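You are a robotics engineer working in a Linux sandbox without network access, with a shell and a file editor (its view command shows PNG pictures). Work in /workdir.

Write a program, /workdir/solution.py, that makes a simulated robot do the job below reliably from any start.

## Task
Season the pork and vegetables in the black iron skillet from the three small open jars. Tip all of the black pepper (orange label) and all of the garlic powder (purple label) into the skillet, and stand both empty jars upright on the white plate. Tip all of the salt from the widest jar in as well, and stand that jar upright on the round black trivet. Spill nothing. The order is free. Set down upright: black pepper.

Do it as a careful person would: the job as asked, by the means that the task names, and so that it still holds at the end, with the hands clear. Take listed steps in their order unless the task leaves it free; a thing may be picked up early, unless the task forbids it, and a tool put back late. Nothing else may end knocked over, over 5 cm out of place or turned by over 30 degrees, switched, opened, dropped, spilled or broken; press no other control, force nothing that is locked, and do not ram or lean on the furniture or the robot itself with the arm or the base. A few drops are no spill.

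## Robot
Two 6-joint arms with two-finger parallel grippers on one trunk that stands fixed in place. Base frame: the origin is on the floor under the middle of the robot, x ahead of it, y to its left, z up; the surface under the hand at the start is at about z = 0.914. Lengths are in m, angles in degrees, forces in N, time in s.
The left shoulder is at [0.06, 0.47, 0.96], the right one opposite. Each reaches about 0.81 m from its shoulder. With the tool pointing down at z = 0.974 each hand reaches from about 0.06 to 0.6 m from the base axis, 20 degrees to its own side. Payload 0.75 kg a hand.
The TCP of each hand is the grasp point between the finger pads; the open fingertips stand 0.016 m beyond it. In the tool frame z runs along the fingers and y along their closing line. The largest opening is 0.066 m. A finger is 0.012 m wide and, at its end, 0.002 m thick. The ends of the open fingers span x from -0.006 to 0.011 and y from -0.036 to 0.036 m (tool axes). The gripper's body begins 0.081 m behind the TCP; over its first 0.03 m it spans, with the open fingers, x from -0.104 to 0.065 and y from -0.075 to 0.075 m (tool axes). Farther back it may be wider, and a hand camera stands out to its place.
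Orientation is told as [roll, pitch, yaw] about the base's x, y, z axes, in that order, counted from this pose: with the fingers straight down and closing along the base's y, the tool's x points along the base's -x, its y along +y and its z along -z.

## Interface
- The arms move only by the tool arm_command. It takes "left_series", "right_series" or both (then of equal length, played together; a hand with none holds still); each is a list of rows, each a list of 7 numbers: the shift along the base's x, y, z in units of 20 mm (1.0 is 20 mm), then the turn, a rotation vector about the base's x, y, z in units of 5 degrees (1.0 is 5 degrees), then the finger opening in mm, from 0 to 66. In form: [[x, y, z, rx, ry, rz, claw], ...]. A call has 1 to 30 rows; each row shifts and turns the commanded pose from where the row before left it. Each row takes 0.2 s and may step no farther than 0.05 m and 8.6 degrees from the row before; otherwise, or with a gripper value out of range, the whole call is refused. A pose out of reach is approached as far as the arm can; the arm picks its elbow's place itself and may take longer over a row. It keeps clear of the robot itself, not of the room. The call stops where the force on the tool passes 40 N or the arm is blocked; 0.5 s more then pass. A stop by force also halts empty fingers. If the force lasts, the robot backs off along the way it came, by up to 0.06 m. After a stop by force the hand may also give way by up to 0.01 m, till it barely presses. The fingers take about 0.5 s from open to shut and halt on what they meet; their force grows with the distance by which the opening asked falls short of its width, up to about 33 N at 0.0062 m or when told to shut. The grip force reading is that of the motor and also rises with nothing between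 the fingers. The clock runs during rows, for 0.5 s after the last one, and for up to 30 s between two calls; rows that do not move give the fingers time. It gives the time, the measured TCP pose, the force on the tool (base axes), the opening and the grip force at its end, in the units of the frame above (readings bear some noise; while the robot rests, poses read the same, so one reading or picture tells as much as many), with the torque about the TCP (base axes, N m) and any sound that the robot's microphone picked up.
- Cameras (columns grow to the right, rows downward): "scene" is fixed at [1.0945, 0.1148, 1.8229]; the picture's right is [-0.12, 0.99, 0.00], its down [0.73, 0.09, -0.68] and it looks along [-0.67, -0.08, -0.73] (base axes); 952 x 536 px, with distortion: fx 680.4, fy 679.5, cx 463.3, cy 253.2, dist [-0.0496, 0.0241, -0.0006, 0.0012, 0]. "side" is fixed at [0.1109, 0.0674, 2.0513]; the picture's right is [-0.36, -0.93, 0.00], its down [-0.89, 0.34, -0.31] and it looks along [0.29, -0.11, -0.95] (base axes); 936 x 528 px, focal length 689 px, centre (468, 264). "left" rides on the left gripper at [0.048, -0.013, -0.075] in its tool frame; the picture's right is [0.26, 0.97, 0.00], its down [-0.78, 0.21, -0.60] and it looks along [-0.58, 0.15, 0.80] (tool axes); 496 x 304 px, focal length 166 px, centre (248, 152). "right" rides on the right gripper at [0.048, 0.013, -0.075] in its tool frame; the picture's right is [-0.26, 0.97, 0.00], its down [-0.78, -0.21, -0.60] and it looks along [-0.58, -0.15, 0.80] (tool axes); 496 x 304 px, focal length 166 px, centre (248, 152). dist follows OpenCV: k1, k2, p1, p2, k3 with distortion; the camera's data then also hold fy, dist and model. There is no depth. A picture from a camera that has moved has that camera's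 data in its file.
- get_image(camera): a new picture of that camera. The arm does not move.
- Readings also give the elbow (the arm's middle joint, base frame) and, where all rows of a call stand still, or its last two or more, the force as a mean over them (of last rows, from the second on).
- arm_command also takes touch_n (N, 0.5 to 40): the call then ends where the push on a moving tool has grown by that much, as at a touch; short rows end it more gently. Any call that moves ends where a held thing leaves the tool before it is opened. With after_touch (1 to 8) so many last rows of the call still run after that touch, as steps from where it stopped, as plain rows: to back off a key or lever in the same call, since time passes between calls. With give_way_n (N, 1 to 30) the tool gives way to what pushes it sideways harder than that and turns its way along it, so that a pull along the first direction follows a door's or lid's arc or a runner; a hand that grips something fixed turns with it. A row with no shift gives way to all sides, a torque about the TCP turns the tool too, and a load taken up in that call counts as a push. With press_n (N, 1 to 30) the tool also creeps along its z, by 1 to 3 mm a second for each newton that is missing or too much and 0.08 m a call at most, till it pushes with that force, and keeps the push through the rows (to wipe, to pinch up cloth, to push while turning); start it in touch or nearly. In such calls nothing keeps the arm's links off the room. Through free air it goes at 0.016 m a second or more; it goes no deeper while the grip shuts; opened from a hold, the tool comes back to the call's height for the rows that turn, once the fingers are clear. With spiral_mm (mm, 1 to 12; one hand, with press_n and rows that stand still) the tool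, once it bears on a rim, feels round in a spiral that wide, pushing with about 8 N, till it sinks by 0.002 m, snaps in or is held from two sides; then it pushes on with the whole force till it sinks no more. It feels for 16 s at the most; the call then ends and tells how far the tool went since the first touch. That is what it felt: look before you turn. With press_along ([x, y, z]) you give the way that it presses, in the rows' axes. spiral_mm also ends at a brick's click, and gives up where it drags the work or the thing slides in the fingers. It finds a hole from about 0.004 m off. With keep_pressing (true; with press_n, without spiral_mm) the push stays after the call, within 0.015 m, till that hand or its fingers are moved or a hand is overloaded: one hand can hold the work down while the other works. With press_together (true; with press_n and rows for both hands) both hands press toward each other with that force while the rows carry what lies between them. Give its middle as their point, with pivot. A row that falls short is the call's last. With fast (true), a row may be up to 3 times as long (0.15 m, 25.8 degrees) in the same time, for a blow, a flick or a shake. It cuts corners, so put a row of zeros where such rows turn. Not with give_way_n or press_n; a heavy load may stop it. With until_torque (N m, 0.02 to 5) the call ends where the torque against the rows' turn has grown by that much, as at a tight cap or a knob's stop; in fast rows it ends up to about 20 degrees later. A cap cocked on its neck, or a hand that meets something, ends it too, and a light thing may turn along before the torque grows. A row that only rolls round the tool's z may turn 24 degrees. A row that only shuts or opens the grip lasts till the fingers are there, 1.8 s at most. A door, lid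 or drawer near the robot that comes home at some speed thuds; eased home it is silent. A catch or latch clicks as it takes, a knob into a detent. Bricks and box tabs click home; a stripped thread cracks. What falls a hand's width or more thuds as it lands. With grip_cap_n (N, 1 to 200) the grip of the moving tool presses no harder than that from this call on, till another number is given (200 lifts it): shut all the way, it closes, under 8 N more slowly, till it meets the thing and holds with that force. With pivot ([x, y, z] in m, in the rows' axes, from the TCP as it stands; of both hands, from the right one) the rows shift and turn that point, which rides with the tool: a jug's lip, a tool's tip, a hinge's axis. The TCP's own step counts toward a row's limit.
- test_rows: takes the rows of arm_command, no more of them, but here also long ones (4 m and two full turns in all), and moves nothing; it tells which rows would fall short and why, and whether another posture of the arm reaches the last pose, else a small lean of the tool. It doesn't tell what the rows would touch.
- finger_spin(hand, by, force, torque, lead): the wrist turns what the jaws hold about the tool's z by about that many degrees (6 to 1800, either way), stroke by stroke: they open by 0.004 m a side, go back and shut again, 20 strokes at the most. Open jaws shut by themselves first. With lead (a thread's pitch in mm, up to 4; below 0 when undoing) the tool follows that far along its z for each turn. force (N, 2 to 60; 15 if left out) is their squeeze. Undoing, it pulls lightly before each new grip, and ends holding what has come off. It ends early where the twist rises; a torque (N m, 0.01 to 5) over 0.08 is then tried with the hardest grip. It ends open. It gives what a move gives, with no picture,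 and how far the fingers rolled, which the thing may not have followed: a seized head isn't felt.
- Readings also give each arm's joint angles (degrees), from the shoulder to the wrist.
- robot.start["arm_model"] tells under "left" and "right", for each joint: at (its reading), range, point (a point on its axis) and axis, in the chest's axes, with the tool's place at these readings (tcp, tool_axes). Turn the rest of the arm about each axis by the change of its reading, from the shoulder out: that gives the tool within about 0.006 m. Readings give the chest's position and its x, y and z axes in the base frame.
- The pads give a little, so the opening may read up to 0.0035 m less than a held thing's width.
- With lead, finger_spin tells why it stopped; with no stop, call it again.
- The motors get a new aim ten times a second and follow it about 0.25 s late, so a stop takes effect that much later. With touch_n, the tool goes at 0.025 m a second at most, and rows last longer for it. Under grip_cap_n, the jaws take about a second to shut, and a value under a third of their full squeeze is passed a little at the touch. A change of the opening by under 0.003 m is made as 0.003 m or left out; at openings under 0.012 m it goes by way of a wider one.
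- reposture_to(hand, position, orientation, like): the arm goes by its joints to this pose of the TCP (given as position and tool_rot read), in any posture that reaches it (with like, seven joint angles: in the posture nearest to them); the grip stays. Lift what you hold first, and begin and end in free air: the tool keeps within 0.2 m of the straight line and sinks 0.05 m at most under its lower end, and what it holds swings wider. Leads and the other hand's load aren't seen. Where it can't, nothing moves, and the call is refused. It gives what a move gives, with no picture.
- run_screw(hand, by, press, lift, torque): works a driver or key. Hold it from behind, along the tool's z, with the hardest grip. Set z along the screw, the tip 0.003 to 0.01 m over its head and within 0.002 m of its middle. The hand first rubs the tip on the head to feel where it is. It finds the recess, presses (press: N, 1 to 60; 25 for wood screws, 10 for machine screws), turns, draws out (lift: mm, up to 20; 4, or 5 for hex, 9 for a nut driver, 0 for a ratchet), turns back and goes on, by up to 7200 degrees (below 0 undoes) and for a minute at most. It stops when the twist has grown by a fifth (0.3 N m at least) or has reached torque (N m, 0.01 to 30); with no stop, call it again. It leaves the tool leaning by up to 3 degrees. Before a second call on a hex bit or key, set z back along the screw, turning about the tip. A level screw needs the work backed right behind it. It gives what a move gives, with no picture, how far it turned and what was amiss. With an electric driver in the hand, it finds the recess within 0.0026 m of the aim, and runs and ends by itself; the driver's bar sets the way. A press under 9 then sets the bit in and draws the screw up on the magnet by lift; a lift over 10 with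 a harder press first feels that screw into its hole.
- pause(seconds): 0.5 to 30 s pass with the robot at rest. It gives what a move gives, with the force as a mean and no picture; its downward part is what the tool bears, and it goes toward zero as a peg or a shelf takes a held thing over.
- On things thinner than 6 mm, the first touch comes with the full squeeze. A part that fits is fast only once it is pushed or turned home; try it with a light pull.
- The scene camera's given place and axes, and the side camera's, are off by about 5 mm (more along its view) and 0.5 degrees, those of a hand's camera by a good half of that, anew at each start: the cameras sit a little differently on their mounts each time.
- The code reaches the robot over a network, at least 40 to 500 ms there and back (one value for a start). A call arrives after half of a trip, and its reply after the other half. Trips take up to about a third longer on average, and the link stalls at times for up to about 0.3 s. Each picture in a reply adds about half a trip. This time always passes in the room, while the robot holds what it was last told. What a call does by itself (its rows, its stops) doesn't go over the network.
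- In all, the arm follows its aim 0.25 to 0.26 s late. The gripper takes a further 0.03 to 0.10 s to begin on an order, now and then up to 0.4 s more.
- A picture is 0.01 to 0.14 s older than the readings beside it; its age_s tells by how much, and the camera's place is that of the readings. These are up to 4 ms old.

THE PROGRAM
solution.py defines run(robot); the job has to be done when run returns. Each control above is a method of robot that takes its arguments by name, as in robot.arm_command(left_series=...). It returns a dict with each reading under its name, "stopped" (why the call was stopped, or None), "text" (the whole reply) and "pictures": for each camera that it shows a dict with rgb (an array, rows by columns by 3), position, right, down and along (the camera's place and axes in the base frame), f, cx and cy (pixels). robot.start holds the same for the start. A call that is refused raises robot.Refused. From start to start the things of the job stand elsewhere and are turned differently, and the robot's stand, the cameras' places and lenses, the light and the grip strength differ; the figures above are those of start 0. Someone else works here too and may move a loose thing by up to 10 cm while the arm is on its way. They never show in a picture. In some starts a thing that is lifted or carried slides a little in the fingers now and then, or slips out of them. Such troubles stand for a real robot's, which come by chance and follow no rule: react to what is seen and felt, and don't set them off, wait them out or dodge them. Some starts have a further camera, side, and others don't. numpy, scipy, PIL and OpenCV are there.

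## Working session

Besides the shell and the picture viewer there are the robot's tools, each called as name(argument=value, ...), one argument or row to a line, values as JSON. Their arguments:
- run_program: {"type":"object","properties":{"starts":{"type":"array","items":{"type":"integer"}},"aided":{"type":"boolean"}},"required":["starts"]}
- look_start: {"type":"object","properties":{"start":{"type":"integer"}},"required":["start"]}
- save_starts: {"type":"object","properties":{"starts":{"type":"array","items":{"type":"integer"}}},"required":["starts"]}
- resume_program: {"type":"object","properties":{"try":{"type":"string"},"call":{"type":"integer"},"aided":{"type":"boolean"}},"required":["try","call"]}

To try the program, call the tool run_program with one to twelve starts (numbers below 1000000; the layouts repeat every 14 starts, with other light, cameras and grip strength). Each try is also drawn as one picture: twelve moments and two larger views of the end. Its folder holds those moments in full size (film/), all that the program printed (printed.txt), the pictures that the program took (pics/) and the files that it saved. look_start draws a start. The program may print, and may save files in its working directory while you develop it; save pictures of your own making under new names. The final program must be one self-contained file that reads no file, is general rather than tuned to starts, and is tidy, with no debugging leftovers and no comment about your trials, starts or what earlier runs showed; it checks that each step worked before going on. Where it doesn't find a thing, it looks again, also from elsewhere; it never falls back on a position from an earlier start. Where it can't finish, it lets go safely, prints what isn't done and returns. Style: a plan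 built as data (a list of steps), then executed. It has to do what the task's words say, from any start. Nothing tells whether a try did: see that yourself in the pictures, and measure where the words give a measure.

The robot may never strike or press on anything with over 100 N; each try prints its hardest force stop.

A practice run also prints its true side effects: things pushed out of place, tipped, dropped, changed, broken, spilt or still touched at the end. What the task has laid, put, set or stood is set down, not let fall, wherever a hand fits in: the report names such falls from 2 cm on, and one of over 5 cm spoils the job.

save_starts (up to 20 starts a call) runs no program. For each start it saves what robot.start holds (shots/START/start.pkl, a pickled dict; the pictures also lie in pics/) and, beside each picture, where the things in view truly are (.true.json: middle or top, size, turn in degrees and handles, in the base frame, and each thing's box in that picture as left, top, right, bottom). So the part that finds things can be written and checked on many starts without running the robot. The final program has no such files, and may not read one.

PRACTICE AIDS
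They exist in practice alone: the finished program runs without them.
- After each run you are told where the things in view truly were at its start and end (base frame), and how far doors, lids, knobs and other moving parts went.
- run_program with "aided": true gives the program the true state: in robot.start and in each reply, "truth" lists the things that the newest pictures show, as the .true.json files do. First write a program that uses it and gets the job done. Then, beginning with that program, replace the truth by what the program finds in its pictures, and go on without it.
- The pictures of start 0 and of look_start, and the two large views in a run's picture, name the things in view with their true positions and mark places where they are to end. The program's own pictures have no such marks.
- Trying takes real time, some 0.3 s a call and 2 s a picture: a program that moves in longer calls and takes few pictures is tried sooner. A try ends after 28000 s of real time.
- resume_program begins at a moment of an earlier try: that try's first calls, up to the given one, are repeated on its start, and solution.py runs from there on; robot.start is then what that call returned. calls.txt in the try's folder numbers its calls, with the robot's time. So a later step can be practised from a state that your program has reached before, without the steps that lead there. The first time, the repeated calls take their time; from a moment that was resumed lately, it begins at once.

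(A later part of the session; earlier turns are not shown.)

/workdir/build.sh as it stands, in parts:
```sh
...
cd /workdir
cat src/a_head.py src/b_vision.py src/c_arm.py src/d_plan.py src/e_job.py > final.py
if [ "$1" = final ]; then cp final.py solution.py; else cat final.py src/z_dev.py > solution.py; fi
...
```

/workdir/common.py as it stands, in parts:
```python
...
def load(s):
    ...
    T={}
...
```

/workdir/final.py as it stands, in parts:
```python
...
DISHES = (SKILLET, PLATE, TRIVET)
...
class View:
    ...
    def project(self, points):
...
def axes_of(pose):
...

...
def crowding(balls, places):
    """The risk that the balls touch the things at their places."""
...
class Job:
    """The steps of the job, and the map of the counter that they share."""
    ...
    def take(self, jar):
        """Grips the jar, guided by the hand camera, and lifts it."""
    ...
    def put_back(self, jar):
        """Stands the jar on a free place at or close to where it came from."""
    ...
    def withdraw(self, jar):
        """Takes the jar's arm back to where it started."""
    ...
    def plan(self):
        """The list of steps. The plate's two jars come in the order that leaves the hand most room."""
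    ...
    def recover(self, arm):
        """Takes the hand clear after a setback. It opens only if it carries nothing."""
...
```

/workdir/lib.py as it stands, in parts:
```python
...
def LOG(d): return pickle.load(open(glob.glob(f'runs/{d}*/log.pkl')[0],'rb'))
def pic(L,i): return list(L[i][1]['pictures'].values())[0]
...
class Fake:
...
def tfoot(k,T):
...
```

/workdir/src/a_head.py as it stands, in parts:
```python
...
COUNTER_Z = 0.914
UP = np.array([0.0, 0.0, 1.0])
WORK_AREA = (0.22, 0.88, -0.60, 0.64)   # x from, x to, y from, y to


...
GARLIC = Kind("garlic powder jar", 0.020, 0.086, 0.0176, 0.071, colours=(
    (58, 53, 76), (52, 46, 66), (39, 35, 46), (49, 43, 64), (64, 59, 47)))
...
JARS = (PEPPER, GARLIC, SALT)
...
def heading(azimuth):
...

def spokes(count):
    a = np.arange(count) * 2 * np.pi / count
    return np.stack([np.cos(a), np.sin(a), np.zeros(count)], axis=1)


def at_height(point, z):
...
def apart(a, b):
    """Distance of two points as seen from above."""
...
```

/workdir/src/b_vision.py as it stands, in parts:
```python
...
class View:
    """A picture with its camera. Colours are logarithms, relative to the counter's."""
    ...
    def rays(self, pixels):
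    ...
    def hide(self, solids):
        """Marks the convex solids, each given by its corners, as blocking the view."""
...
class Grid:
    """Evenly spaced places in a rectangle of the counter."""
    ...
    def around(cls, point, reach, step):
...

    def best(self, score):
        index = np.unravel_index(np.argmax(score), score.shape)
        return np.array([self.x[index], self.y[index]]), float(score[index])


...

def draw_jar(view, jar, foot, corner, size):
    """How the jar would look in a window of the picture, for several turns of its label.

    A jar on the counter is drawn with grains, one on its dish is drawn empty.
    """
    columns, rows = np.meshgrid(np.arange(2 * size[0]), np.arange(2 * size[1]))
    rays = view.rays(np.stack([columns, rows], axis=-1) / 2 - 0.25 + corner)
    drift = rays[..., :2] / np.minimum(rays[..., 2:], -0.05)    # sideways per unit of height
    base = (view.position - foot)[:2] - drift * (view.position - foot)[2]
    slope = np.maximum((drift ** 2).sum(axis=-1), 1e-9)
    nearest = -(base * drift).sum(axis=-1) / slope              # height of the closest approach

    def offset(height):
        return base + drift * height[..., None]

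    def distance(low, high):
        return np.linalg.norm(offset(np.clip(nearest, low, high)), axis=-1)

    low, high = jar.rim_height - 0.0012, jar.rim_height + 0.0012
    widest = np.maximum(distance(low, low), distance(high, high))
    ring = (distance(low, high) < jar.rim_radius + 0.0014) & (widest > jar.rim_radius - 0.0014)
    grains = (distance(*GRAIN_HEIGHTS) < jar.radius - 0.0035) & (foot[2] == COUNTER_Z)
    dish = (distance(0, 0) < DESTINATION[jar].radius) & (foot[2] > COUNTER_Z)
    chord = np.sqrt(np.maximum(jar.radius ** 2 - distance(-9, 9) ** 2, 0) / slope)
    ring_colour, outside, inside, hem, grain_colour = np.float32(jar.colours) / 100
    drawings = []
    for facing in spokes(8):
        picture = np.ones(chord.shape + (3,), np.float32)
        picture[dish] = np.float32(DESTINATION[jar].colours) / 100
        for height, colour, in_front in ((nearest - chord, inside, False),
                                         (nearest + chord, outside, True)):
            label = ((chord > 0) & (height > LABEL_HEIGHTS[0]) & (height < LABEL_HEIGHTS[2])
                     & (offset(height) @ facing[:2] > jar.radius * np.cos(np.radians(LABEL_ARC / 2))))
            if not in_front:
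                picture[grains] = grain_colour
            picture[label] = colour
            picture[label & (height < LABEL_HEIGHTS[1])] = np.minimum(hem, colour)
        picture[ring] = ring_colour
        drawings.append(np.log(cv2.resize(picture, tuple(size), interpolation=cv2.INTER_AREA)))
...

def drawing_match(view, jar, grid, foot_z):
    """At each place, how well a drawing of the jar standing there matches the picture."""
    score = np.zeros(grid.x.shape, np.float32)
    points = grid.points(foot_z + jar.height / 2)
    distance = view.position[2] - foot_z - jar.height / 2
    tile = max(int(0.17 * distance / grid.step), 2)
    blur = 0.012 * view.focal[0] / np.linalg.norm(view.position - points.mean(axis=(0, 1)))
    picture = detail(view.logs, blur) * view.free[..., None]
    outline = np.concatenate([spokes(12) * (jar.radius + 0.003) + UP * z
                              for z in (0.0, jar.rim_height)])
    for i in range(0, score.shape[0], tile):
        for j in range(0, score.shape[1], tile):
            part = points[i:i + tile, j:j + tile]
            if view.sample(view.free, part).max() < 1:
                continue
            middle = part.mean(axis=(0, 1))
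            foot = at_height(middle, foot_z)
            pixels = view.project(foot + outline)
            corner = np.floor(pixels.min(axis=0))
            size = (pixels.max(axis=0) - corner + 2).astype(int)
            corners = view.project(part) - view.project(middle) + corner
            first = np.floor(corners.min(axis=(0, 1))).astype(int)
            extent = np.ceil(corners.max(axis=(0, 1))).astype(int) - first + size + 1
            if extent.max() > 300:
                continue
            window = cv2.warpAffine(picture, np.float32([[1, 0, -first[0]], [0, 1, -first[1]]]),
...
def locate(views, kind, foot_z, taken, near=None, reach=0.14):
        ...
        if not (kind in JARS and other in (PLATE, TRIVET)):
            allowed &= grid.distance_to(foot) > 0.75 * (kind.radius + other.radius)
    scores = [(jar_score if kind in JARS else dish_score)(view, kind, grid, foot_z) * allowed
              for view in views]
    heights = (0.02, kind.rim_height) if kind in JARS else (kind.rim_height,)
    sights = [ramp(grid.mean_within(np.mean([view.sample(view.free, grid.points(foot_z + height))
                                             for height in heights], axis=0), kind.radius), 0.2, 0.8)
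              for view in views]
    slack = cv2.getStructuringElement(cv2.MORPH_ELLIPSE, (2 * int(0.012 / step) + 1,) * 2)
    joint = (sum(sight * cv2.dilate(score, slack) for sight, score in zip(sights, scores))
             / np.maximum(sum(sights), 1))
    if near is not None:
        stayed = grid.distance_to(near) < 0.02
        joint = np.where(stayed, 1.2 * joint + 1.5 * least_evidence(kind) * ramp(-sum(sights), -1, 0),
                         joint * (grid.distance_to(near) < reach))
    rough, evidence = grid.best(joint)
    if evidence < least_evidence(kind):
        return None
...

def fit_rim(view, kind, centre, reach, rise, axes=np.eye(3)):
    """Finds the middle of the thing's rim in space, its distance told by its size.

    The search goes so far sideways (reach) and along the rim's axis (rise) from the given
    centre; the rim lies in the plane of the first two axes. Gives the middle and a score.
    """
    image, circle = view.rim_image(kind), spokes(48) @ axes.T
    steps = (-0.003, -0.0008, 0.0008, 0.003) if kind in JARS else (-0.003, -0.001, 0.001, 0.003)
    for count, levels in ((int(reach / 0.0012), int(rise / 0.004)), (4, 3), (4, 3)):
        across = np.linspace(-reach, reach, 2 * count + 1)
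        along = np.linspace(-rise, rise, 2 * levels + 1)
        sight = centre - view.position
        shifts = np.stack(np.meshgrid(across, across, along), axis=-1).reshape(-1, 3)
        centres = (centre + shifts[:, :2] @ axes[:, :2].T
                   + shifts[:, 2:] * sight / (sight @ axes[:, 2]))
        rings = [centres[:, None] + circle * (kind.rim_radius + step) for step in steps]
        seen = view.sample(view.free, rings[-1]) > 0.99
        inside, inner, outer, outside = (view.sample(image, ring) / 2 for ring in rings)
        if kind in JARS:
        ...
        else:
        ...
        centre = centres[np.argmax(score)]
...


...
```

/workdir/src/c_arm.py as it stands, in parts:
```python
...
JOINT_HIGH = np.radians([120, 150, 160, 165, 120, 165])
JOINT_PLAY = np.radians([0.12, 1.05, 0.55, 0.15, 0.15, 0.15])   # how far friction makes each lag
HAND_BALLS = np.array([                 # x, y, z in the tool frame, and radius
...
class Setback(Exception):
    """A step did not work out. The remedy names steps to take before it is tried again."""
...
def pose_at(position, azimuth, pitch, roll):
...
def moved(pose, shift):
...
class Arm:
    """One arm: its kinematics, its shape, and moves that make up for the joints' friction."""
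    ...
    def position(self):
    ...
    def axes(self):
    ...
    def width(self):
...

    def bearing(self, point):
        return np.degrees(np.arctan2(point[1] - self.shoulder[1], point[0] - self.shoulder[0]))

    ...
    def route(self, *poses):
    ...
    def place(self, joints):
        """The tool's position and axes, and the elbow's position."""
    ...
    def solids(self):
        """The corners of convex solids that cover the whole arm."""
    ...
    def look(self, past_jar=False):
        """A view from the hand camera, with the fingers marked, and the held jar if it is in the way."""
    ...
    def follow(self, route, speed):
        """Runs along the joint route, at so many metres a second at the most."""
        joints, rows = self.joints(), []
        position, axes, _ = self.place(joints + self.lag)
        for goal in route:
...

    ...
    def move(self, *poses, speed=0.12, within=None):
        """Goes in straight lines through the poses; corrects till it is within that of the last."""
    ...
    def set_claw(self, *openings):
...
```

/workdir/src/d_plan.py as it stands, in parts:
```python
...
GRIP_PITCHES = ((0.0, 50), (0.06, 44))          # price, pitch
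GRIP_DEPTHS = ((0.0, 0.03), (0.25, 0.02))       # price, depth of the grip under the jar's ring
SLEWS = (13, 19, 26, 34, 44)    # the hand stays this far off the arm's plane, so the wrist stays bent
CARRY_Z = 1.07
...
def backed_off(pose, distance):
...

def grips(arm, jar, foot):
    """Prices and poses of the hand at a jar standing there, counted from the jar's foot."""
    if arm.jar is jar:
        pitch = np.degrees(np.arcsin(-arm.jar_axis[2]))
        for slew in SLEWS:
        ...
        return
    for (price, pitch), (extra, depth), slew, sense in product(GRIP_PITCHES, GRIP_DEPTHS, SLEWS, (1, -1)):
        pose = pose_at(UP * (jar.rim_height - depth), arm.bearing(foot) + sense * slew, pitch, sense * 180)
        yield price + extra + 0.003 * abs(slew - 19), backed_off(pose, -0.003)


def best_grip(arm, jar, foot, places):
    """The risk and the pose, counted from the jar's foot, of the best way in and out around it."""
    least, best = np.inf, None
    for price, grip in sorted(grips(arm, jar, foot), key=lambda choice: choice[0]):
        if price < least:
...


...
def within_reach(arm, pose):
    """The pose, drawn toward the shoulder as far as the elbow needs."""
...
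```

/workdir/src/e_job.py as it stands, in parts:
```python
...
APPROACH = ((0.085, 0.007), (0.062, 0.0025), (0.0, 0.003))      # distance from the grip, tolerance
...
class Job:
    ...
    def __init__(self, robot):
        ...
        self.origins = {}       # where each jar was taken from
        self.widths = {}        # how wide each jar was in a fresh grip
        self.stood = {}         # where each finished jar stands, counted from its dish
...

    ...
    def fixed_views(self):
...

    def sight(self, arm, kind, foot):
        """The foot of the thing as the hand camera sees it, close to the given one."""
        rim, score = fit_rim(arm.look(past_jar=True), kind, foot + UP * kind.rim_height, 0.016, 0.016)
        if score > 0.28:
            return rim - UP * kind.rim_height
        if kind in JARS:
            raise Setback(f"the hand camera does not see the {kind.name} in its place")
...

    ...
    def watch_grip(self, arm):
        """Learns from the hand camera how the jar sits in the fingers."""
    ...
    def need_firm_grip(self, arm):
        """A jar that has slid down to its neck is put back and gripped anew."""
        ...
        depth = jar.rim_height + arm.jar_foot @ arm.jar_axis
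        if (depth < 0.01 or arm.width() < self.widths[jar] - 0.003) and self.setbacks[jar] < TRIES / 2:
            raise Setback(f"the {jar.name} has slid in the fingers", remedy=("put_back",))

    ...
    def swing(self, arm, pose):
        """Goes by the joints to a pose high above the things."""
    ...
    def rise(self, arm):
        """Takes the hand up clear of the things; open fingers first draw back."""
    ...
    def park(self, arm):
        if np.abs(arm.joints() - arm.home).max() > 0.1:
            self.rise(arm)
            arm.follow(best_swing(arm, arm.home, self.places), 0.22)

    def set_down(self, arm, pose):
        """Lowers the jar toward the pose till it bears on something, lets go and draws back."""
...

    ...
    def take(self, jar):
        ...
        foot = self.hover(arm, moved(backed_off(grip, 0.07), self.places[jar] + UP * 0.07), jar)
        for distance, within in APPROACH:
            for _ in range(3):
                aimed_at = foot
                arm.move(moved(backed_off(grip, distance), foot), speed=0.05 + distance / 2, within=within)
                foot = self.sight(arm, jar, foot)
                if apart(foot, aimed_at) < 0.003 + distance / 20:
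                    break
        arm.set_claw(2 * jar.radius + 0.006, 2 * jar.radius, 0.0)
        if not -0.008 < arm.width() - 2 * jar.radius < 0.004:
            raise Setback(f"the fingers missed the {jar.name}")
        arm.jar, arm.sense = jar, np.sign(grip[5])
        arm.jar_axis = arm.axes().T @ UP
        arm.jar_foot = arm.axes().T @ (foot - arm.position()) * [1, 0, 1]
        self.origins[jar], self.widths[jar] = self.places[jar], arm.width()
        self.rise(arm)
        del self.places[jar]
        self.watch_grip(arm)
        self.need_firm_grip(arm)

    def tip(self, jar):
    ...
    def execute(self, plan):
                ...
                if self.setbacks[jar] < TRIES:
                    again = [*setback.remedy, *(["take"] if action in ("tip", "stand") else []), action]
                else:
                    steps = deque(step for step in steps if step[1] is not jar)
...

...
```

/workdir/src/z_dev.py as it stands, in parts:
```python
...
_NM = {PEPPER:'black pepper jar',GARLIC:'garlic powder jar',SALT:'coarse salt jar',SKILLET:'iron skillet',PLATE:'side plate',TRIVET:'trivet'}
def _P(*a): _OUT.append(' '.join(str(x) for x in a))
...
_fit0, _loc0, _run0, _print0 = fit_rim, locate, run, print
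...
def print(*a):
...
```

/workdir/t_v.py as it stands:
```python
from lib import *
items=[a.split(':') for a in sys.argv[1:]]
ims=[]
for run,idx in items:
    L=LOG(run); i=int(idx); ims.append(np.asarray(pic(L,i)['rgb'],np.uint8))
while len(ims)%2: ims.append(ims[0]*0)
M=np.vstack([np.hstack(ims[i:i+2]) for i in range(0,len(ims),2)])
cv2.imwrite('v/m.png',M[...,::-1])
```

```bash
cd /workdir; python3 - <<'E'
def edit(p, pairs):
    s=open(p).read()
    for a,b in pairs:
        assert s.count(a)==1,(p,a,s.count(a))
        s=s.replace(a,b)
    open(p,'w').write(s)

edit('src/a_head.py',[
('''UP = np.array([0.0, 0.0, 1.0])
''','''UP = np.array([0.0, 0.0, 1.0])
UPRIGHT = np.eye(3)                     # a stance: its third column runs from foot to rim
'''),
('''def spokes(count):''','''def lying(azimuth):
    """The stance of a jar on its side, with its mouth toward the azimuth."""
    return np.column_stack([-UP, heading(azimuth + 90), heading(azimuth)])


def spokes(count):'''),
])

edit('src/b_vision.py',[
('''    def best(self, score):
''','''    def widened(self, score, slack):
        """At each place, the best score within the slack of it."""
        size = 2 * int(slack / self.step) + 1
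        return cv2.dilate(score, cv2.getStructuringElement(cv2.MORPH_ELLIPSE, (size, size)))

    def best(self, score):
'''),
('''def draw_jar(view, jar, foot, corner, size):''','''def draw_jar(view, jar, foot, stance, on_dish, corner, size):'''),
('''    rays = view.rays(np.stack([columns, rows], axis=-1) / 2 - 0.25 + corner)
    drift = rays[..., :2] / np.minimum(rays[..., 2:], -0.05)    # sideways per unit of height
    base = (view.position - foot)[:2] - drift * (view.position - foot)[2]
''','''    rays = view.rays(np.stack([columns, rows], axis=-1) / 2 - 0.25 + corner) @ stance
    eye = (view.position - foot) @ stance
    climb = np.copysign(np.maximum(np.abs(rays[..., 2]), 1e-3), rays[..., 2])
    drift = rays[..., :2] / climb[..., None]                    # sideways per unit of height
    base = eye[:2] - drift * eye[2]
'''),
('''& (foot[2] == COUNTER_Z)''','''& (not on_dish)'''),
('''& (foot[2] > COUNTER_Z)''','''& on_dish'''),
('''((nearest - chord, inside, False),
                                         (nearest + chord, outside, True)):''','''((nearest + np.sign(climb) * chord, inside, False),
                                         (nearest - np.sign(climb) * chord, outside, True)):'''),
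('''def drawing_match(view, jar, grid, foot_z):
    """At each place, how well a drawing of the jar standing there matches the picture."""
    score = np.zeros(grid.x.shape, np.float32)
    points = grid.points(foot_z + jar.height / 2)
    distance = view.position[2] - foot_z - jar.height / 2
    tile = max(int(0.17 * distance / grid.step), 2)
''','''def drawing_match(view, jar, grid, ground_z, stance=UPRIGHT):
    """At each place, how well a drawing of the jar with its middle there matches the picture."""
    score = np.zeros(grid.x.shape, np.float32)
    middle_z = ground_z + (jar.height / 2 if stance is UPRIGHT else jar.radius)
    points = grid.points(middle_z)
    tile = max(int(0.17 * (view.position[2] - middle_z) / grid.step), 2)
'''),
('''                              for z in (0.0, jar.rim_height)])
''','''                              for z in (0.0, jar.rim_height)]) @ stance.T
'''),
('''            foot = at_height(middle, foot_z)
''','''            foot = middle - stance[:, 2] * jar.height / 2
'''),
('''draw_jar(view, jar, foot, corner, size):
                pad''','''draw_jar(view, jar, foot, stance, ground_z > COUNTER_Z, corner, size):
                pad'''),
('''    slack = cv2.getStructuringElement(cv2.MORPH_ELLIPSE, (2 * int(0.012 / step) + 1,) * 2)
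    joint = (sum(sight * cv2.dilate(score, slack) for''','''    joint = (sum(sight * grid.widened(score, 0.012) for'''),
('''def fit_rim(view, kind, centre, reach, rise, axes=np.eye(3)):''','''def locate_fallen(views, jar, near):
    """The foot and the stance of the jar if it is seen lying, not standing, near that place."""
    grid = Grid.around(near, 0.16, 0.002)

    def fit(stance):
        scores = [grid.widened(drawing_match(view, jar, grid, COUNTER_Z, stance), 0.004) for view in views]
        return (*grid.best(cv2.GaussianBlur(np.mean(scores, axis=0), (0, 0), 1.0)), stance)

    stances = [UPRIGHT, *(lying(azimuth) for azimuth in range(0, 360, 8))]
    middle, evidence, stance = max(map(fit, stances), key=lambda found: found[1])
    if stance is UPRIGHT or evidence < 0.4:
        return None
    return at_height(middle, COUNTER_Z + jar.radius) - stance[:, 2] * jar.height / 2, stance


def fit_rim(view, kind, centre, reach, rise, axes=UPRIGHT):'''),
])

edit('src/c_arm.py',[
('''        joints, rows = self.joints(), []
''','''        if route[:, 2].min() < STRETCHED:
            raise Setback(f"the goal is out of the {self.side} arm's reach")
        joints, rows = self.joints(), []
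'''),
('''JOINT_PLAY =''','''STRETCHED = np.radians(12)      # the least bend of the elbow that is ever asked for
JOINT_PLAY ='''),
])

edit('src/d_plan.py',[
('''def grips(arm, jar, foot):
    """Prices and poses of the hand at a jar standing there, counted from the jar's foot."""
    if arm.jar is jar:
''','''def grips(arm, jar, foot, stance):
    """Prices and poses of the hand at a jar in that place, counted from the jar's foot."""
    if stance is not UPRIGHT:       # the usual grip, turned over with the jar
        axis = stance[:, 2]
        for (price, pitch), (extra, depth) in product(FALLEN_PITCHES, GRIP_DEPTHS):
            yield price + extra, pose_at(axis * (jar.rim_height - depth) + UP * 0.002,
                                         np.degrees(np.arctan2(-axis[1], -axis[0])), pitch, 0)
    elif arm.jar is jar:
'''),
('''        return
    for (price, pitch), (extra, depth), slew, sense in product(GRIP_PITCHES, GRIP_DEPTHS, SLEWS, (1, -1)):
        pose = pose_at(UP * (jar.rim_height - depth), arm.bearing(foot) + sense * slew, pitch, sense * 180)
        yield price + extra + 0.003 * abs(slew - 19), backed_off(pose, -0.003)
''','''    else:
        for (price, pitch), (extra, depth), slew, sense in product(GRIP_PITCHES, GRIP_DEPTHS, SLEWS, (1, -1)):
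            pose = pose_at(UP * (jar.rim_height - depth), arm.bearing(foot) + sense * slew, pitch, sense * 180)
            yield price + extra + 0.003 * abs(slew - 19), backed_off(pose, -0.003)
'''),
('''def best_grip(arm, jar, foot, places):''','''def best_grip(arm, jar, foot, places, stance=UPRIGHT):'''),
('''sorted(grips(arm, jar, foot), key''','''sorted(grips(arm, jar, foot, stance), key'''),
('''GRIP_DEPTHS = ''','''FALLEN_PITCHES = ((0.0, 46), (0.2, 50))
GRIP_DEPTHS = '''),
])

edit('src/e_job.py',[
('''    def sight(self, arm, kind, foot):
        """The foot of the thing as the hand camera sees it, close to the given one."""
        rim, score = fit_rim(arm.look(past_jar=True), kind, foot + UP * kind.rim_height, 0.016, 0.016)
        if score > 0.28:
            return rim - UP * kind.rim_height
''','''    def sight(self, arm, kind, foot, stance=UPRIGHT, reach=0.016):
        """The foot of the thing as the hand camera sees it, close to the given one."""
        to_rim = stance[:, 2] * kind.rim_height
        rim, score = fit_rim(arm.look(past_jar=True), kind, foot + to_rim, reach, 0.016, stance)
        if score > 0.28:
            return rim - to_rim
'''),
('''self.widths[jar] - 0.003)''','''self.widths[jar] - 0.002)'''),
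('''        if np.abs(arm.joints() - arm.home).max() > 0.1:
''','''        if not arm.parked():
'''),
('''    def set_down(self, arm, pose):''','''    def close_on(self, arm, jar, grip, foot, stance=UPRIGHT):
        """Steers the open fingers around the jar by the hand camera, and shuts them."""
        for distance, within in APPROACH:
            for _ in range(3):
                aimed_at = foot
                arm.move(moved(backed_off(grip, distance), foot), speed=0.05 + distance / 2, within=within)
                foot = self.sight(arm, jar, foot, stance, 0.016 + distance / 10)
                if apart(foot, aimed_at) < 0.003 + distance / 20:
                    break
        arm.set_claw(2 * jar.radius + 0.006, 2 * jar.radius, 0.0)
        if not -0.008 < arm.width() - 2 * jar.radius < 0.004:
            raise Setback(f"the fingers missed the {jar.name}")
        arm.jar, arm.sense = jar, np.sign(grip[3] - arm.bearing(foot)) or 1
        arm.jar_axis = arm.axes().T @ stance[:, 2]
        arm.jar_foot = arm.axes().T @ (foot - arm.position()) * [1, 0, 1]
        self.origins[jar], self.widths[jar] = at_height(foot, COUNTER_Z), arm.width()
        self.places.pop(jar, None)

    def set_down(self, arm, pose):'''),
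('''        for distance, within in APPROACH:
            for _ in range(3):
                aimed_at = foot
                arm.move(moved(backed_off(grip, distance), foot), speed=0.05 + distance / 2, within=within)
                foot = self.sight(arm, jar, foot)
                if apart(foot, aimed_at) < 0.003 + distance / 20:
                    break
        arm.set_claw(2 * jar.radius + 0.006, 2 * jar.radius, 0.0)
        if not -0.008 < arm.width() - 2 * jar.radius < 0.004:
            raise Setback(f"the fingers missed the {jar.name}")
        arm.jar, arm.sense = jar, np.sign(grip[5])
        arm.jar_axis = arm.axes().T @ UP
        arm.jar_foot = arm.axes().T @ (foot - arm.position()) * [1, 0, 1]
        self.origins[jar], self.widths[jar] = self.places[jar], arm.width()
        self.rise(arm)
        del self.places[jar]
        self.watch_grip(arm)
        self.need_firm_grip(arm)
''','''        self.close_on(arm, jar, grip, foot)
        self.rise(arm)
        self.watch_grip(arm)
        self.need_firm_grip(arm)

    def retrieve(self, jar):
        """Looks whether the jar has fallen over; if so, grips it as it lies and rights it in the air."""
        arm = self.hands[jar]
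        if not arm.parked():
            self.mishaps[jar] = arm.position()
        if arm.jar is jar or jar not in self.mishaps:
            return
        self.park(arm)
        fallen = locate_fallen(self.fixed_views(), jar, self.mishaps[jar])
        if fallen is None:
            return
        foot, stance = fallen
        hazard, grip = best_grip(arm, jar, foot, self.places, stance)
        if hazard > 4:
            raise Setback(f"the {jar.name} lies where the hand cannot get at it")
        self.swing(arm, within_reach(arm, moved(backed_off(grip, 0.085), foot + UP * 0.08)))
        self.close_on(arm, jar, grip, foot, stance)
        above, (azimuth, pitch, _) = at_height(arm.position(), CARRY_Z), grip[3:]
        righting = (pose_at(above, azimuth, pitch + 20, 0),
                    pose_at(above, arm.bearing(above) + arm.sense * 25, 90 - pitch, arm.sense * 180))
        arm.move(*(within_reach(arm, pose) for pose in righting), speed=0.08)
        self.watch_grip(arm)
'''),
('''        self.widths = {} ''','''        self.mishaps = {}       # where the hand was at each jar's last setback
        self.widths = {} '''),
('''                    again = [*setback.remedy, *(["take"] if action in ("tip", "stand") else []), action]
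''','''                    in_hand = ["retrieve", "take"] if action in ("take", "tip", "stand") else []
                    again = [*setback.remedy, *in_hand, action]
'''),
])
edit('src/c_arm.py',[
('''    def bearing(self, point):''','''    def parked(self):
        return np.abs(self.joints() - self.home).max() < 0.1

    def bearing(self, point):'''),
])
E
./build.sh; cat > t_fall.py <<'E'
from lib import *
def views_at(L,idx,A):
    V=[]
    for i in idx:
        v=View(pic(L,i)); v.hide(s for a in A for s in a.solids()); V.append(v)
    return V
def table(V,jar,near):
    grid=Grid.around(near,0.16,0.002); R=[]
    for az in [None]+list(range(0,360,8)):
        st=UPRIGHT if az is None else lying(az)
        sc=[grid.widened(drawing_match(v,jar,grid,COUNTER_Z,st),0.004) for v in V]
        p,e=grid.best(cv2.GaussianBlur(np.mean(sc,axis=0),(0,0),1.0)); R.append((az,round(e,2),p.round(3).tolist()))
    return R[0],sorted(R[1:],key=lambda r:-r[1])
if __name__=='__main__':
    L=LOG('010_start142'); f=Fake(L[0][1]); A=[Arm(f,h) for h in('left','right')]
    t0=time.time(); u,r=table(views_at(L,(44,45),A),GARLIC,np.array([0.647,0.279,1.07])); print(u,r[:6],time.time()-t0)
    for s in (0,1,2,3,8,9):
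        d,T=load(s); V=[View(d['pictures'][c]) for c in('scene','side')]
        for k in JARS:
            u,r=table(V,k,tfoot(k,T)); print(s,k.name,u[1],r[0][1])
E
python3 t_fall.py
```

```text
1263 solution.py
(None, 0.33, [0.635, 0.301]) [(128, 0.46, [0.623, 0.323]), (120, 0.44, [0.623, 0.325]), (0, 0.42, [0.729, 0.309]), (88, 0.42, [0.729, 0.309]), (112, 0.42, [0.631, 0.329]), (136, 0.42, [0.623, 0.323])] 24.999644994735718
0 black pepper jar 0.41 0.35
0 garlic powder jar 0.39 0.38
0 salt jar 0.35 0.4
1 black pepper jar 0.64 0.37
1 garlic powder jar 0.58 0.4
1 salt jar 0.42 0.44
2 black pepper jar 0.68 0.4
2 garlic powder jar 0.6 0.39
2 salt jar 0.5 0.35
3 black pepper jar 0.62 0.33
3 garlic powder jar 0.62 0.37
3 salt jar 0.45 0.35
8 black pepper jar 0.6 0.37
8 garlic powder jar 0.6 0.42
8 salt jar 0.36 0.45
9 black pepper jar 0.49 0.36
9 garlic powder jar 0.56 0.38
9 salt jar 0.39 0.46
```

```bash
cd /workdir; cat > src/x_lay.py <<'E'

# ---- experiment: lay jars down and pick them up again
_CASE = {}
_lf0 = locate_fallen
USE_TRUTH = True
def locate_fallen(views, jar, near, *a):
    c = np.array(_TR[_NM[jar]]['centre']); st = lying(_CASE['az'])
    _LOG[-1][1]['case'] = (jar.name, c, _CASE['az'], np.array(near), _TR[_NM[jar]].get('tilt'))
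    if USE_TRUTH:
        return at_height(c, COUNTER_Z + jar.radius) - st[:, 2] * jar.height / 2, st
    f = _lf0(views, jar, near, *a)
    _P('      fallen', jar.name, 'true', c, round(_CASE['az']), None if f is None else (f[0] + f[1][:, 2] * jar.height / 2, np.degrees(np.arctan2(f[1][1, 2], f[1][0, 2])).round()))
    return f
def _lay(job, arm, jar, origin, rng):
    best = None
    for _ in range(60):
        az = arm.bearing(origin) + rng.uniform(-50, 50)
        foot = at_height(origin, COUNTER_Z + jar.radius) + rng.uniform(-0.025, 0.025, 3) * [1, 1, 0]
        st = lying(az + 180)
        body = np.array([[*(foot + st[:, 2] * h), jar.radius] for h in (0.01, 0.04, 0.075)])
        if crowding(body, job.places) > 0.8: continue
        hz = best_grip(arm, jar, foot, job.places, st)[0]
        if best is None or hz < best[0]: best = (hz, az, foot, st)
        if hz < 1.5: break
    hz, az, foot, st = best
    pitch = 90 - np.degrees(np.arcsin(-arm.jar_axis[2]))
    pose = pose_at(np.zeros(3), az, pitch, 0); pose = moved(pose, foot - axes_of(pose) @ arm.jar_foot)
    above = at_height(pose, CARRY_Z)
    arm.sense = np.sign(az - arm.bearing(foot))
    job.swing(arm, within_reach(arm, pose_at(above, arm.bearing(above) + arm.sense * 25, 90 - pitch, arm.sense * 180)))
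    arm.move(within_reach(arm, pose_at(above, az, pitch + 20, 0)), moved(pose, UP * 0.04) + [0, 0, 0, 0, 8, 0], speed=0.08)
    job.set_down(arm, pose + [0, 0, 0, 0, 2, 0])
    job.rise(arm)
    _CASE['az'] = az + 180
    _P('>>> laid', jar.name, 'hazard %.2f' % hz, 'slew %.0f' % (az - arm.bearing(foot)), _TR[_NM[jar]])
def _run0(robot):
    job = Job(robot); job.plan(); rng = np.random.default_rng(int(abs(robot.start['pictures']['scene']['position'][0]) * 1e4))
    for jar in JARS:
        arm = job.hands[jar]; origin = job.places[jar]
        try:
            job.take(jar)
            for trial in range(2):
                _lay(job, arm, jar, origin, rng)
                for attempt in range(3):
                    try:
                        job.retrieve(jar); break
                    except Setback as s:
                        print('retrieve', s); job.recover(arm)
                _print0(jar.name, 'held', arm.jar is jar, arm.width(), _TR[_NM[jar]].get('tilt'))
                if arm.jar is None: break
            job.origins[jar] = origin
            job.put_back(jar)
        except Setback as s:
            print('failed', s); job.recover(arm)
        job.withdraw(jar)
E
cat final.py src/z_dev.py src/x_lay.py > solution.py; python3 -m py_compile solution.py
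```

```text
(no output)
```

run_program(
  starts=[0,12,11,2],
  aided=true,
)

```text
start 0: the program ran to its end; ended at 562 s after 250 calls; force stops 0; side effects: salt jar tipped; picture: runs/012_start0/film.png
truly, at the start (base frame, m): coarse salt jar middle [0.543, -0.256, 0.954], turned -42.0 degrees; iron skillet middle [0.523, 0.0, 0.945], turned 0.0 degrees; trivet middle [0.377, -0.278, 0.923], turned 102.0 degrees; garlic powder jar middle [0.481, 0.166, 0.957], turned -177.0 degrees; side plate middle [0.389, 0.339, 0.924], turned -99.0 degrees; black pepper jar middle [0.557, 0.309, 0.957], turned -144.0 degrees; rice glass middle [0.44, -0.75, 0.96], turned -90.0 degrees; oven mode dial middle [0.267, -0.63, 0.812], turned to 0.0 degrees (shut 0.0, open 270.0); rear left burner knob middle [0.619, -0.493, 0.925], turned to 0.0 degrees (shut 0.0, open 150.0); front left burner knob middle [0.619, -0.593, 0.925], turned to 0.0 degrees (shut 0.0, open 150.0)
truly, at the end (base frame, m): coarse salt jar middle [0.497, -0.317, 0.94], turned 160.0 degrees; iron skillet middle [0.523, 0.0, 0.945], turned 0.0 degrees; trivet middle [0.359, -0.278, 0.923], turned 97.0 degrees; garlic powder jar middle [0.473, 0.167, 0.957], turned 175.0 degrees; side plate middle [0.389, 0.339, 0.924], turned -99.0 degrees; black pepper jar middle [0.55, 0.313, 0.957], turned 158.0 degrees; rice glass middle [0.44, -0.75, 0.96], turned -90.0 degrees; oven mode dial middle [0.267, -0.63, 0.812], turned to 0.0 degrees (shut 0.0, open 270.0); rear left burner knob middle [0.619, -0.493, 0.925], turned to 0.0 degrees (shut 0.0, open 150.0); front left burner knob middle [0.619, -0.593, 0.925], turned to 0.0 degrees (shut 0.0, open 150.0)
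truly, parts that move: oven mode dial turns from 0 (shut) to 270 (open) degrees: 0 at the start, 0 to 0 on the way, 0 at the end; rear left burner knob turns from 0 (shut) to 150 (open) degrees: 0 at the start, 0 to 0 on the way, 0 at the end; front left burner knob turns from 0 (shut) to 150 (open) degrees: 0 at the start, 0 to 0 on the way, 0 at the end; pepper mill crank turns from 0 (shut) to 360 (open) degrees: 0 at the start, 0 to 0 on the way, 0 at the end; top drawer slides from 0 (shut) to 475 (open) mm: 0 at the start, 0 to 0 on the way, 0 at the end
black pepper jar held True 0.0378 3
black pepper jar held True 0.0381 4
garlic powder jar held True 0.0378 5
garlic powder jar held True 0.0378 4
retrieve the hand camera does not see the salt jar in its place
retrieve the hand camera does not see the salt jar in its place
retrieve the hand camera does not see the salt jar in its place
salt jar held False 0.0661 91

start 12: the program ran to its end; ended at 648 s after 266 calls; force stops 0; side effects: salt jar tipped; picture: runs/012_start12/film.png
truly, at the start (base frame, m): coarse salt jar middle [0.613, -0.148, 0.954], turned 81.0 degrees; iron skillet middle [0.573, 0.05, 0.945], turned 0.0 degrees; trivet middle [0.429, -0.198, 0.923], turned 86.0 degrees; garlic powder jar middle [0.595, 0.268, 0.957], turned -108.0 degrees; side plate middle [0.428, 0.333, 0.924], turned -93.0 degrees; black pepper jar middle [0.594, 0.393, 0.957], turned -19.0 degrees; oven mode dial middle [0.317, -0.58, 0.812], turned to 0.0 degrees (shut 0.0, open 270.0); rice glass middle [0.49, -0.7, 0.96], turned -90.0 degrees; carrot slice middle [0.46, 0.05, 0.925], turned -90.0 degrees; smoked pork chunk middle [0.509, 0.097, 0.928], turned -90.0 degrees;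 smoked pork chunk middle [0.471, -0.001, 0.928], turned -90.0 degrees; onion sliver middle [0.561, 0.069, 0.923], turned -90.0 degrees; rear left burner knob middle [0.669, -0.443, 0.925], turned to 0.0 degrees (shut 0.0, open 150.0); onion piece middle [0.521, -0.004, 0.925], turned -83.0 degrees; front left burner knob middle [0.669, -0.543, 0.925], turned to 0.0 degrees (shut 0.0, open 150.0); onion piece middle [0.539, 0.004, 0.922], turned -90.0 degrees
truly, at the end (base frame, m): coarse salt jar middle [0.575, -0.154, 0.941], turned -53.0 degrees; iron skillet middle [0.573, 0.05, 0.945], turned 0.0 degrees; trivet middle [0.429, -0.198, 0.923], turned 86.0 degrees; garlic powder jar middle [0.597, 0.273, 0.957], turned -107.0 degrees; side plate middle [0.428, 0.333, 0.924], turned -93.0 degrees; black pepper jar middle [0.593, 0.4, 0.957], turned -19.0 degrees; rice glass middle [0.49, -0.7, 0.96], turned -90.0 degrees; oven mode dial middle [0.317, -0.58, 0.812], turned to 0.0 degrees (shut 0.0, open 270.0); carrot slice middle [0.46, 0.05, 0.925], turned -90.0 degrees; smoked pork chunk middle [0.509, 0.097, 0.928], turned -90.0 degrees; smoked pork chunk middle [0.471, -0.001, 0.928], turned -90.0 degrees; onion sliver middle [0.561, 0.069, 0.923], turned -90.0 degrees; onion piece middle [0.521, -0.004, 0.925], turned -83.0 degrees; rear left burner knob middle [0.669, -0.443, 0.925], turned to 0.0 degrees (shut 0.0, open 150.0); onion piece middle [0.539, 0.004, 0.922], turned -90.0 degrees; front left burner knob middle [0.669, -0.543, 0.925], turned to 0.0 degrees (shut 0.0, open 150.0)
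truly, parts that move: oven mode dial turns from 0 (shut) to 270 (open) degrees: 0 at the start, 0 to 0 on the way, 0 at the end; rear left burner knob turns from 0 (shut) to 150 (open) degrees: 0 at the start, 0 to 0 on the way, 0 at the end; front left burner knob turns from 0 (shut) to 150 (open) degrees: 0 at the start, 0 to 0 on the way, 0 at the end; pepper mill crank turns from 0 (shut) to 360 (open) degrees: 0 at the start, 0 to 0 on the way, 0 at the end; top drawer slides from 0 (shut) to 475 (open) mm: 0 at the start, 0 to 0 on the way, 0 at the end
black pepper jar held True 0.0376 3
black pepper jar held True 0.0378 5
garlic powder jar held True 0.0378 5
retrieve the garlic powder jar slipped out of the fingers
garlic powder jar held True 0.0378 5
retrieve the hand camera does not see the salt jar in its place
retrieve the hand camera does not see the salt jar in its place
retrieve the hand camera does not see the salt jar in its place
salt jar held False 0.0659 90

start 11: the program ran to its end; ended at 548 s after 264 calls; force stops 0; side effects: salt jar tipped; picture: runs/012_start11/film.png
truly, at the start (base frame, m): coarse salt jar middle [0.61, -0.337, 0.954], turned 168.0 degrees; iron skillet middle [0.573, -0.05, 0.945], turned 0.0 degrees; trivet middle [0.419, -0.326, 0.923], turned -1.0 degrees; garlic powder jar middle [0.599, 0.145, 0.957], turned -132.0 degrees; side plate middle [0.427, 0.237, 0.924], turned 90.0 degrees; black pepper jar middle [0.592, 0.291, 0.957], turned 3.0 degrees; oven mode dial middle [0.317, -0.68, 0.812], turned to 0.0 degrees (shut 0.0, open 270.0); rice glass middle [0.49, -0.8, 0.96], turned -90.0 degrees; rear left burner knob middle [0.669, -0.543, 0.925], turned to 0.0 degrees (shut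 0.0, open 150.0)
truly, at the end (base frame, m): coarse salt jar middle [0.574, -0.319, 0.941], turned -67.0 degrees; iron skillet middle [0.573, -0.05, 0.945], turned 0.0 degrees; trivet middle [0.419, -0.326, 0.923], turned -1.0 degrees; garlic powder jar middle [0.606, 0.149, 0.957], turned -61.0 degrees; side plate middle [0.427, 0.237, 0.924], turned 90.0 degrees; black pepper jar middle [0.6, 0.295, 0.957], turned 44.0 degrees; oven mode dial middle [0.317, -0.68, 0.812], turned to 0.0 degrees (shut 0.0, open 270.0); rice glass middle [0.49, -0.8, 0.96], turned -90.0 degrees; rear left burner knob middle [0.669, -0.543, 0.925], turned to 0.0 degrees (shut 0.0, open 150.0)
truly, parts that move: oven mode dial turns from 0 (shut) to 270 (open) degrees: 0 at the start, 0 to 0 on the way, 0 at the end; rear left burner knob turns from 0 (shut) to 150 (open) degrees: 0 at the start, 0 to 0 on the way, 0 at the end; pepper mill crank turns from 0 (shut) to 360 (open) degrees: 0 at the start, 0 to 0 on the way, 0 at the end; top drawer slides from 0 (shut) to 475 (open) mm: 0 at the start, 0 to 0 on the way, 0 at the end; front left burner knob turns from 0 (shut) to 150 (open) degrees: 0 at the start, 0 to 0 on the way, 0 at the end
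black pepper jar held True 0.0378 7
black pepper jar held True 0.0378 5
garlic powder jar held True 0.0378 9
garlic powder jar held True 0.0378 7
retrieve the hand camera does not see the salt jar in its place
retrieve the hand camera does not see the salt jar in its place
retrieve the hand camera does not see the salt jar in its place
salt jar held False 0.0659 90

start 2: the program ran to its end; ended at 626 s after 261 calls; force stops 0; side effects: salt jar tipped; picture: runs/012_start2/film.png
truly, at the start (base frame, m): coarse salt jar middle [0.65, -0.267, 0.954], turned -102.0 degrees; iron skillet middle [0.623, 0.0, 0.945], turned 0.0 degrees; trivet middle [0.489, -0.276, 0.923], turned 77.0 degrees; garlic powder jar middle [0.654, 0.277, 0.957], turned 4.0 degrees; side plate middle [0.504, 0.274, 0.924], turned 83.0 degrees; black pepper jar middle [0.638, 0.452, 0.957], turned 164.0 degrees; oven mode dial middle [0.367, -0.63, 0.812], turned to 0.0 degrees (shut 0.0, open 270.0); carrot slice middle [0.51, 0.0, 0.925], turned -90.0 degrees; smoked pork chunk middle [0.559, 0.047, 0.928], turned -90.0 degrees; rice glass middle [0.54, -0.75, 0.96], turned -90.0 degrees; smoked pork chunk middle [0.521, -0.051, 0.928], turned -90.0 degrees
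truly, at the end (base frame, m): coarse salt jar middle [0.643, -0.317, 0.941], turned 158.0 degrees; iron skillet middle [0.623, 0.0, 0.945], turned 0.0 degrees; trivet middle [0.489, -0.276, 0.923], turned 77.0 degrees; garlic powder jar middle [0.659, 0.269, 0.957], turned -72.0 degrees; side plate middle [0.495, 0.268, 0.924], turned 92.0 degrees; black pepper jar middle [0.643, 0.444, 0.957], turned 114.0 degrees; oven mode dial middle [0.367, -0.63, 0.812], turned to 0.0 degrees (shut 0.0, open 270.0); carrot slice middle [0.51, 0.0, 0.925], turned -90.0 degrees; smoked pork chunk middle [0.559, 0.047, 0.928], turned -90.0 degrees; rice glass middle [0.54, -0.75, 0.96], turned -90.0 degrees; smoked pork chunk middle [0.521, -0.051, 0.928], turned -90.0 degrees
truly, parts that move: oven mode dial turns from 0 (shut) to 270 (open) degrees: 0 at the start, 0 to 0 on the way, 0 at the end; rear left burner knob turns from 0 (shut) to 150 (open) degrees: 0 at the start, 0 to 0 on the way, 0 at the end; pepper mill crank turns from 0 (shut) to 360 (open) degrees: 0 at the start, 0 to 0 on the way, 0 at the end; front left burner knob turns from 0 (shut) to 150 (open) degrees: 0 at the start, 0 to 0 on the way, 0 at the end; top drawer slides from 0 (shut) to 475 (open) mm: 0 at the start, 0 to 0 on the way, 0 at the end
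black pepper jar held True 0.038 3
black pepper jar held True 0.038 4
garlic powder jar held True 0.0382 5
garlic powder jar held True 0.0382 5
retrieve the hand camera does not see the salt jar in its place
retrieve the hand camera does not see the salt jar in its place
retrieve the hand camera does not see the salt jar in its place
salt jar held False 0.0659 90
```

```bash
cd /workdir; grep -h -E -A1 'retrieve/close_on/sight' runs/012_start0/out.txt | grep -E 'fit|pic' | paste - - | sed 's/retrieve.close_on.sight.look pic//' | cut -c1-110 | head -24; a=$(for s in 0 12 11 2; do grep -B1 'fit salt' runs/012_start$s/out.txt | grep retrieve | head -1 | awk -v s=$s '{printf "012_start%s:%s ", s, $1}'; done); echo $a; sed -i "s/runs\/{d}\*\/log.pkl')\[0\]/runs\/{d}\/log.pkl')[0]/" lib.py; python3 t_v.py $a
```

```text
42  left	      fit black pepper jar s0.45 shift [-1.9  1.2  1.3] err [-29.7  -2.3 -40.7]
44  left	      fit black pepper jar s0.47 shift [ 0.8 -0.1 -0.3] err [-28.9  -2.4 -41. ]
46  left	      fit black pepper jar s0.56 shift [ 1.  -0.1  0.1] err [-27.9  -2.5 -41. ]
74  left	      fit black pepper jar s0.46 shift [0.7 0.7 4.1] err [-18.8  20.7 -38.9]
76  left	      fit black pepper jar s0.49 shift [ 1.1  0.  -1. ] err [-17.7  20.8 -39.9]
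78  left	      fit black pepper jar s0.53 shift [-0.7  0.3 -0.6] err [-18.5  21.1 -40.5]
138  left	      fit garlic powder jar s0.54 shift [ 0.9 -0.6  2.5] err [ -4.9  26.8 -42.5]
140  left	      fit garlic powder jar s0.61 shift [-0.1  0.7 -0.2] err [ -5.   27.6 -42.7]
142  left	      fit garlic powder jar s0.67 shift [ 0.1  0.  -1.1] err [ -4.9  27.6 -43.8]
167  left	      fit garlic powder jar s0.56 shift [ 0.8 -0.4  2.1] err [-13.8  23.5 -42.9]
169  left	      fit garlic powder jar s0.57 shift [ 0.1  0.1 -0.4] err [-13.7  23.5 -43.3]
171  left	      fit garlic powder jar s0.70 shift [ 0.1  0.1 -0.8] err [-13.6  23.6 -44.1]
231  right	      fit salt jar s0.10 shift [ 6.9  5.3 12.3] err [ -1.6 -19.3 -19.7]
239  right	      fit salt jar s0.10 shift [  0.2 -13.8  20.8] err [ -8.3 -38.4 -11.2]
247  right	      fit salt jar s0.12 shift [  2.9 -15.3  26.5] err [ -5.5 -39.9  -5.5]
012_start0:231 012_start12:246 012_start11:248 012_start2:245
```

View /workdir/v/m.png

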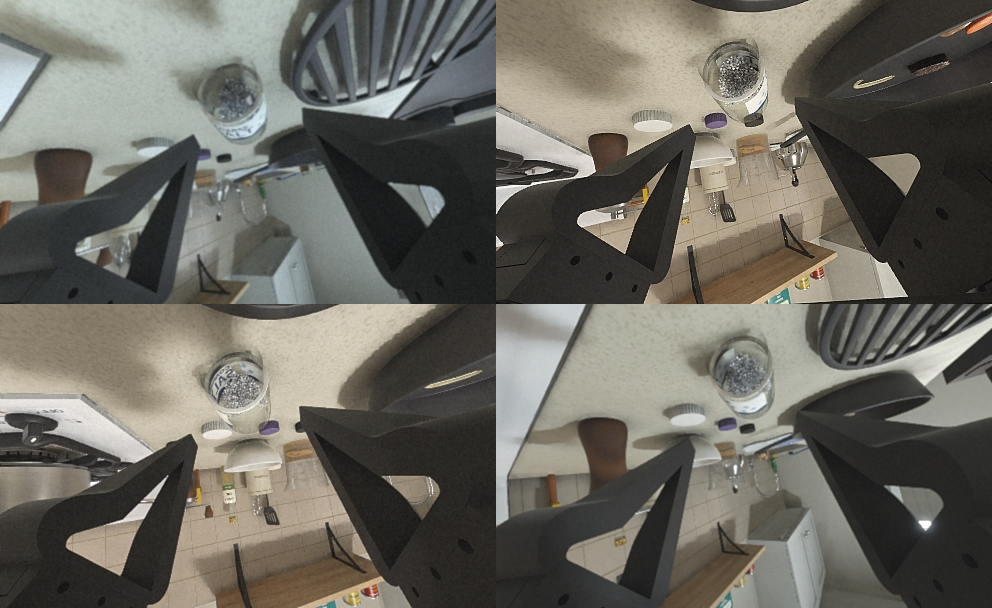

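```bash
cd /workdir; cat > t_fall.py <<'E'
from lib import *
def cases(pats):
    for d in sorted(sum([glob.glob(f'runs/{a}*') for a in pats],[])):
        L=pickle.load(open(d+'/log.pkl','rb')); f=Fake(L[0][1]); A=[Arm(f,h) for h in('left','right')]; T={}; seen=set()
        if d.endswith('010_start142'): L[45][1]['case']=(GARLIC.name,np.array([0.622,0.323,0.934]),126,np.array([0.647,0.279,1.07]),90)
        for i,(t,r) in enumerate(L):
            for x in r.get('truth',[]): T[x['name']]=x
            if 'case' in r:
                n,c,az,near,tilt=r['case']; k=[j for j in JARS if j.name==n][0]
                if tuple(c) in seen: continue
                seen.add(tuple(c))
                yield d[5:],i,k,c,az,near,[pic(L,i-1),pic(L,i)],{o:tfoot(o,T) for o in JARS+DISHES if o is not k},[s for a in A for s in a.solids()]
if __name__=='__main__':
    C=[]; tiles=[]
    for d,i,k,c,az,near,P,taken,sol in cases(['012','010_start142']):
        C.append((d,i,k.name,c,az,near,P,{o.name:v for o,v in taken.items()},sol))
        col=[]
        for p in P:
            v=View(p); q=v.project(c).astype(int); im=np.pad(np.asarray(p['rgb'],np.uint8),((40,40),(40,40),(0,0)))[q[1]:q[1]+80,q[0]:q[0]+80,::-1]
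            col.append(cv2.resize(im,(120,120),interpolation=cv2.INTER_CUBIC))
        tiles.append(np.vstack(col))
    pickle.dump(C,open('fall.pkl','wb')); print(len(C))
    while len(tiles)%11: tiles.append(tiles[0]*0)
    cv2.imwrite('v/m.png',np.vstack([np.hstack(tiles[i:i+11]) for i in range(0,len(tiles),11)]))
E
python3 t_fall.py
```

```text
22
```

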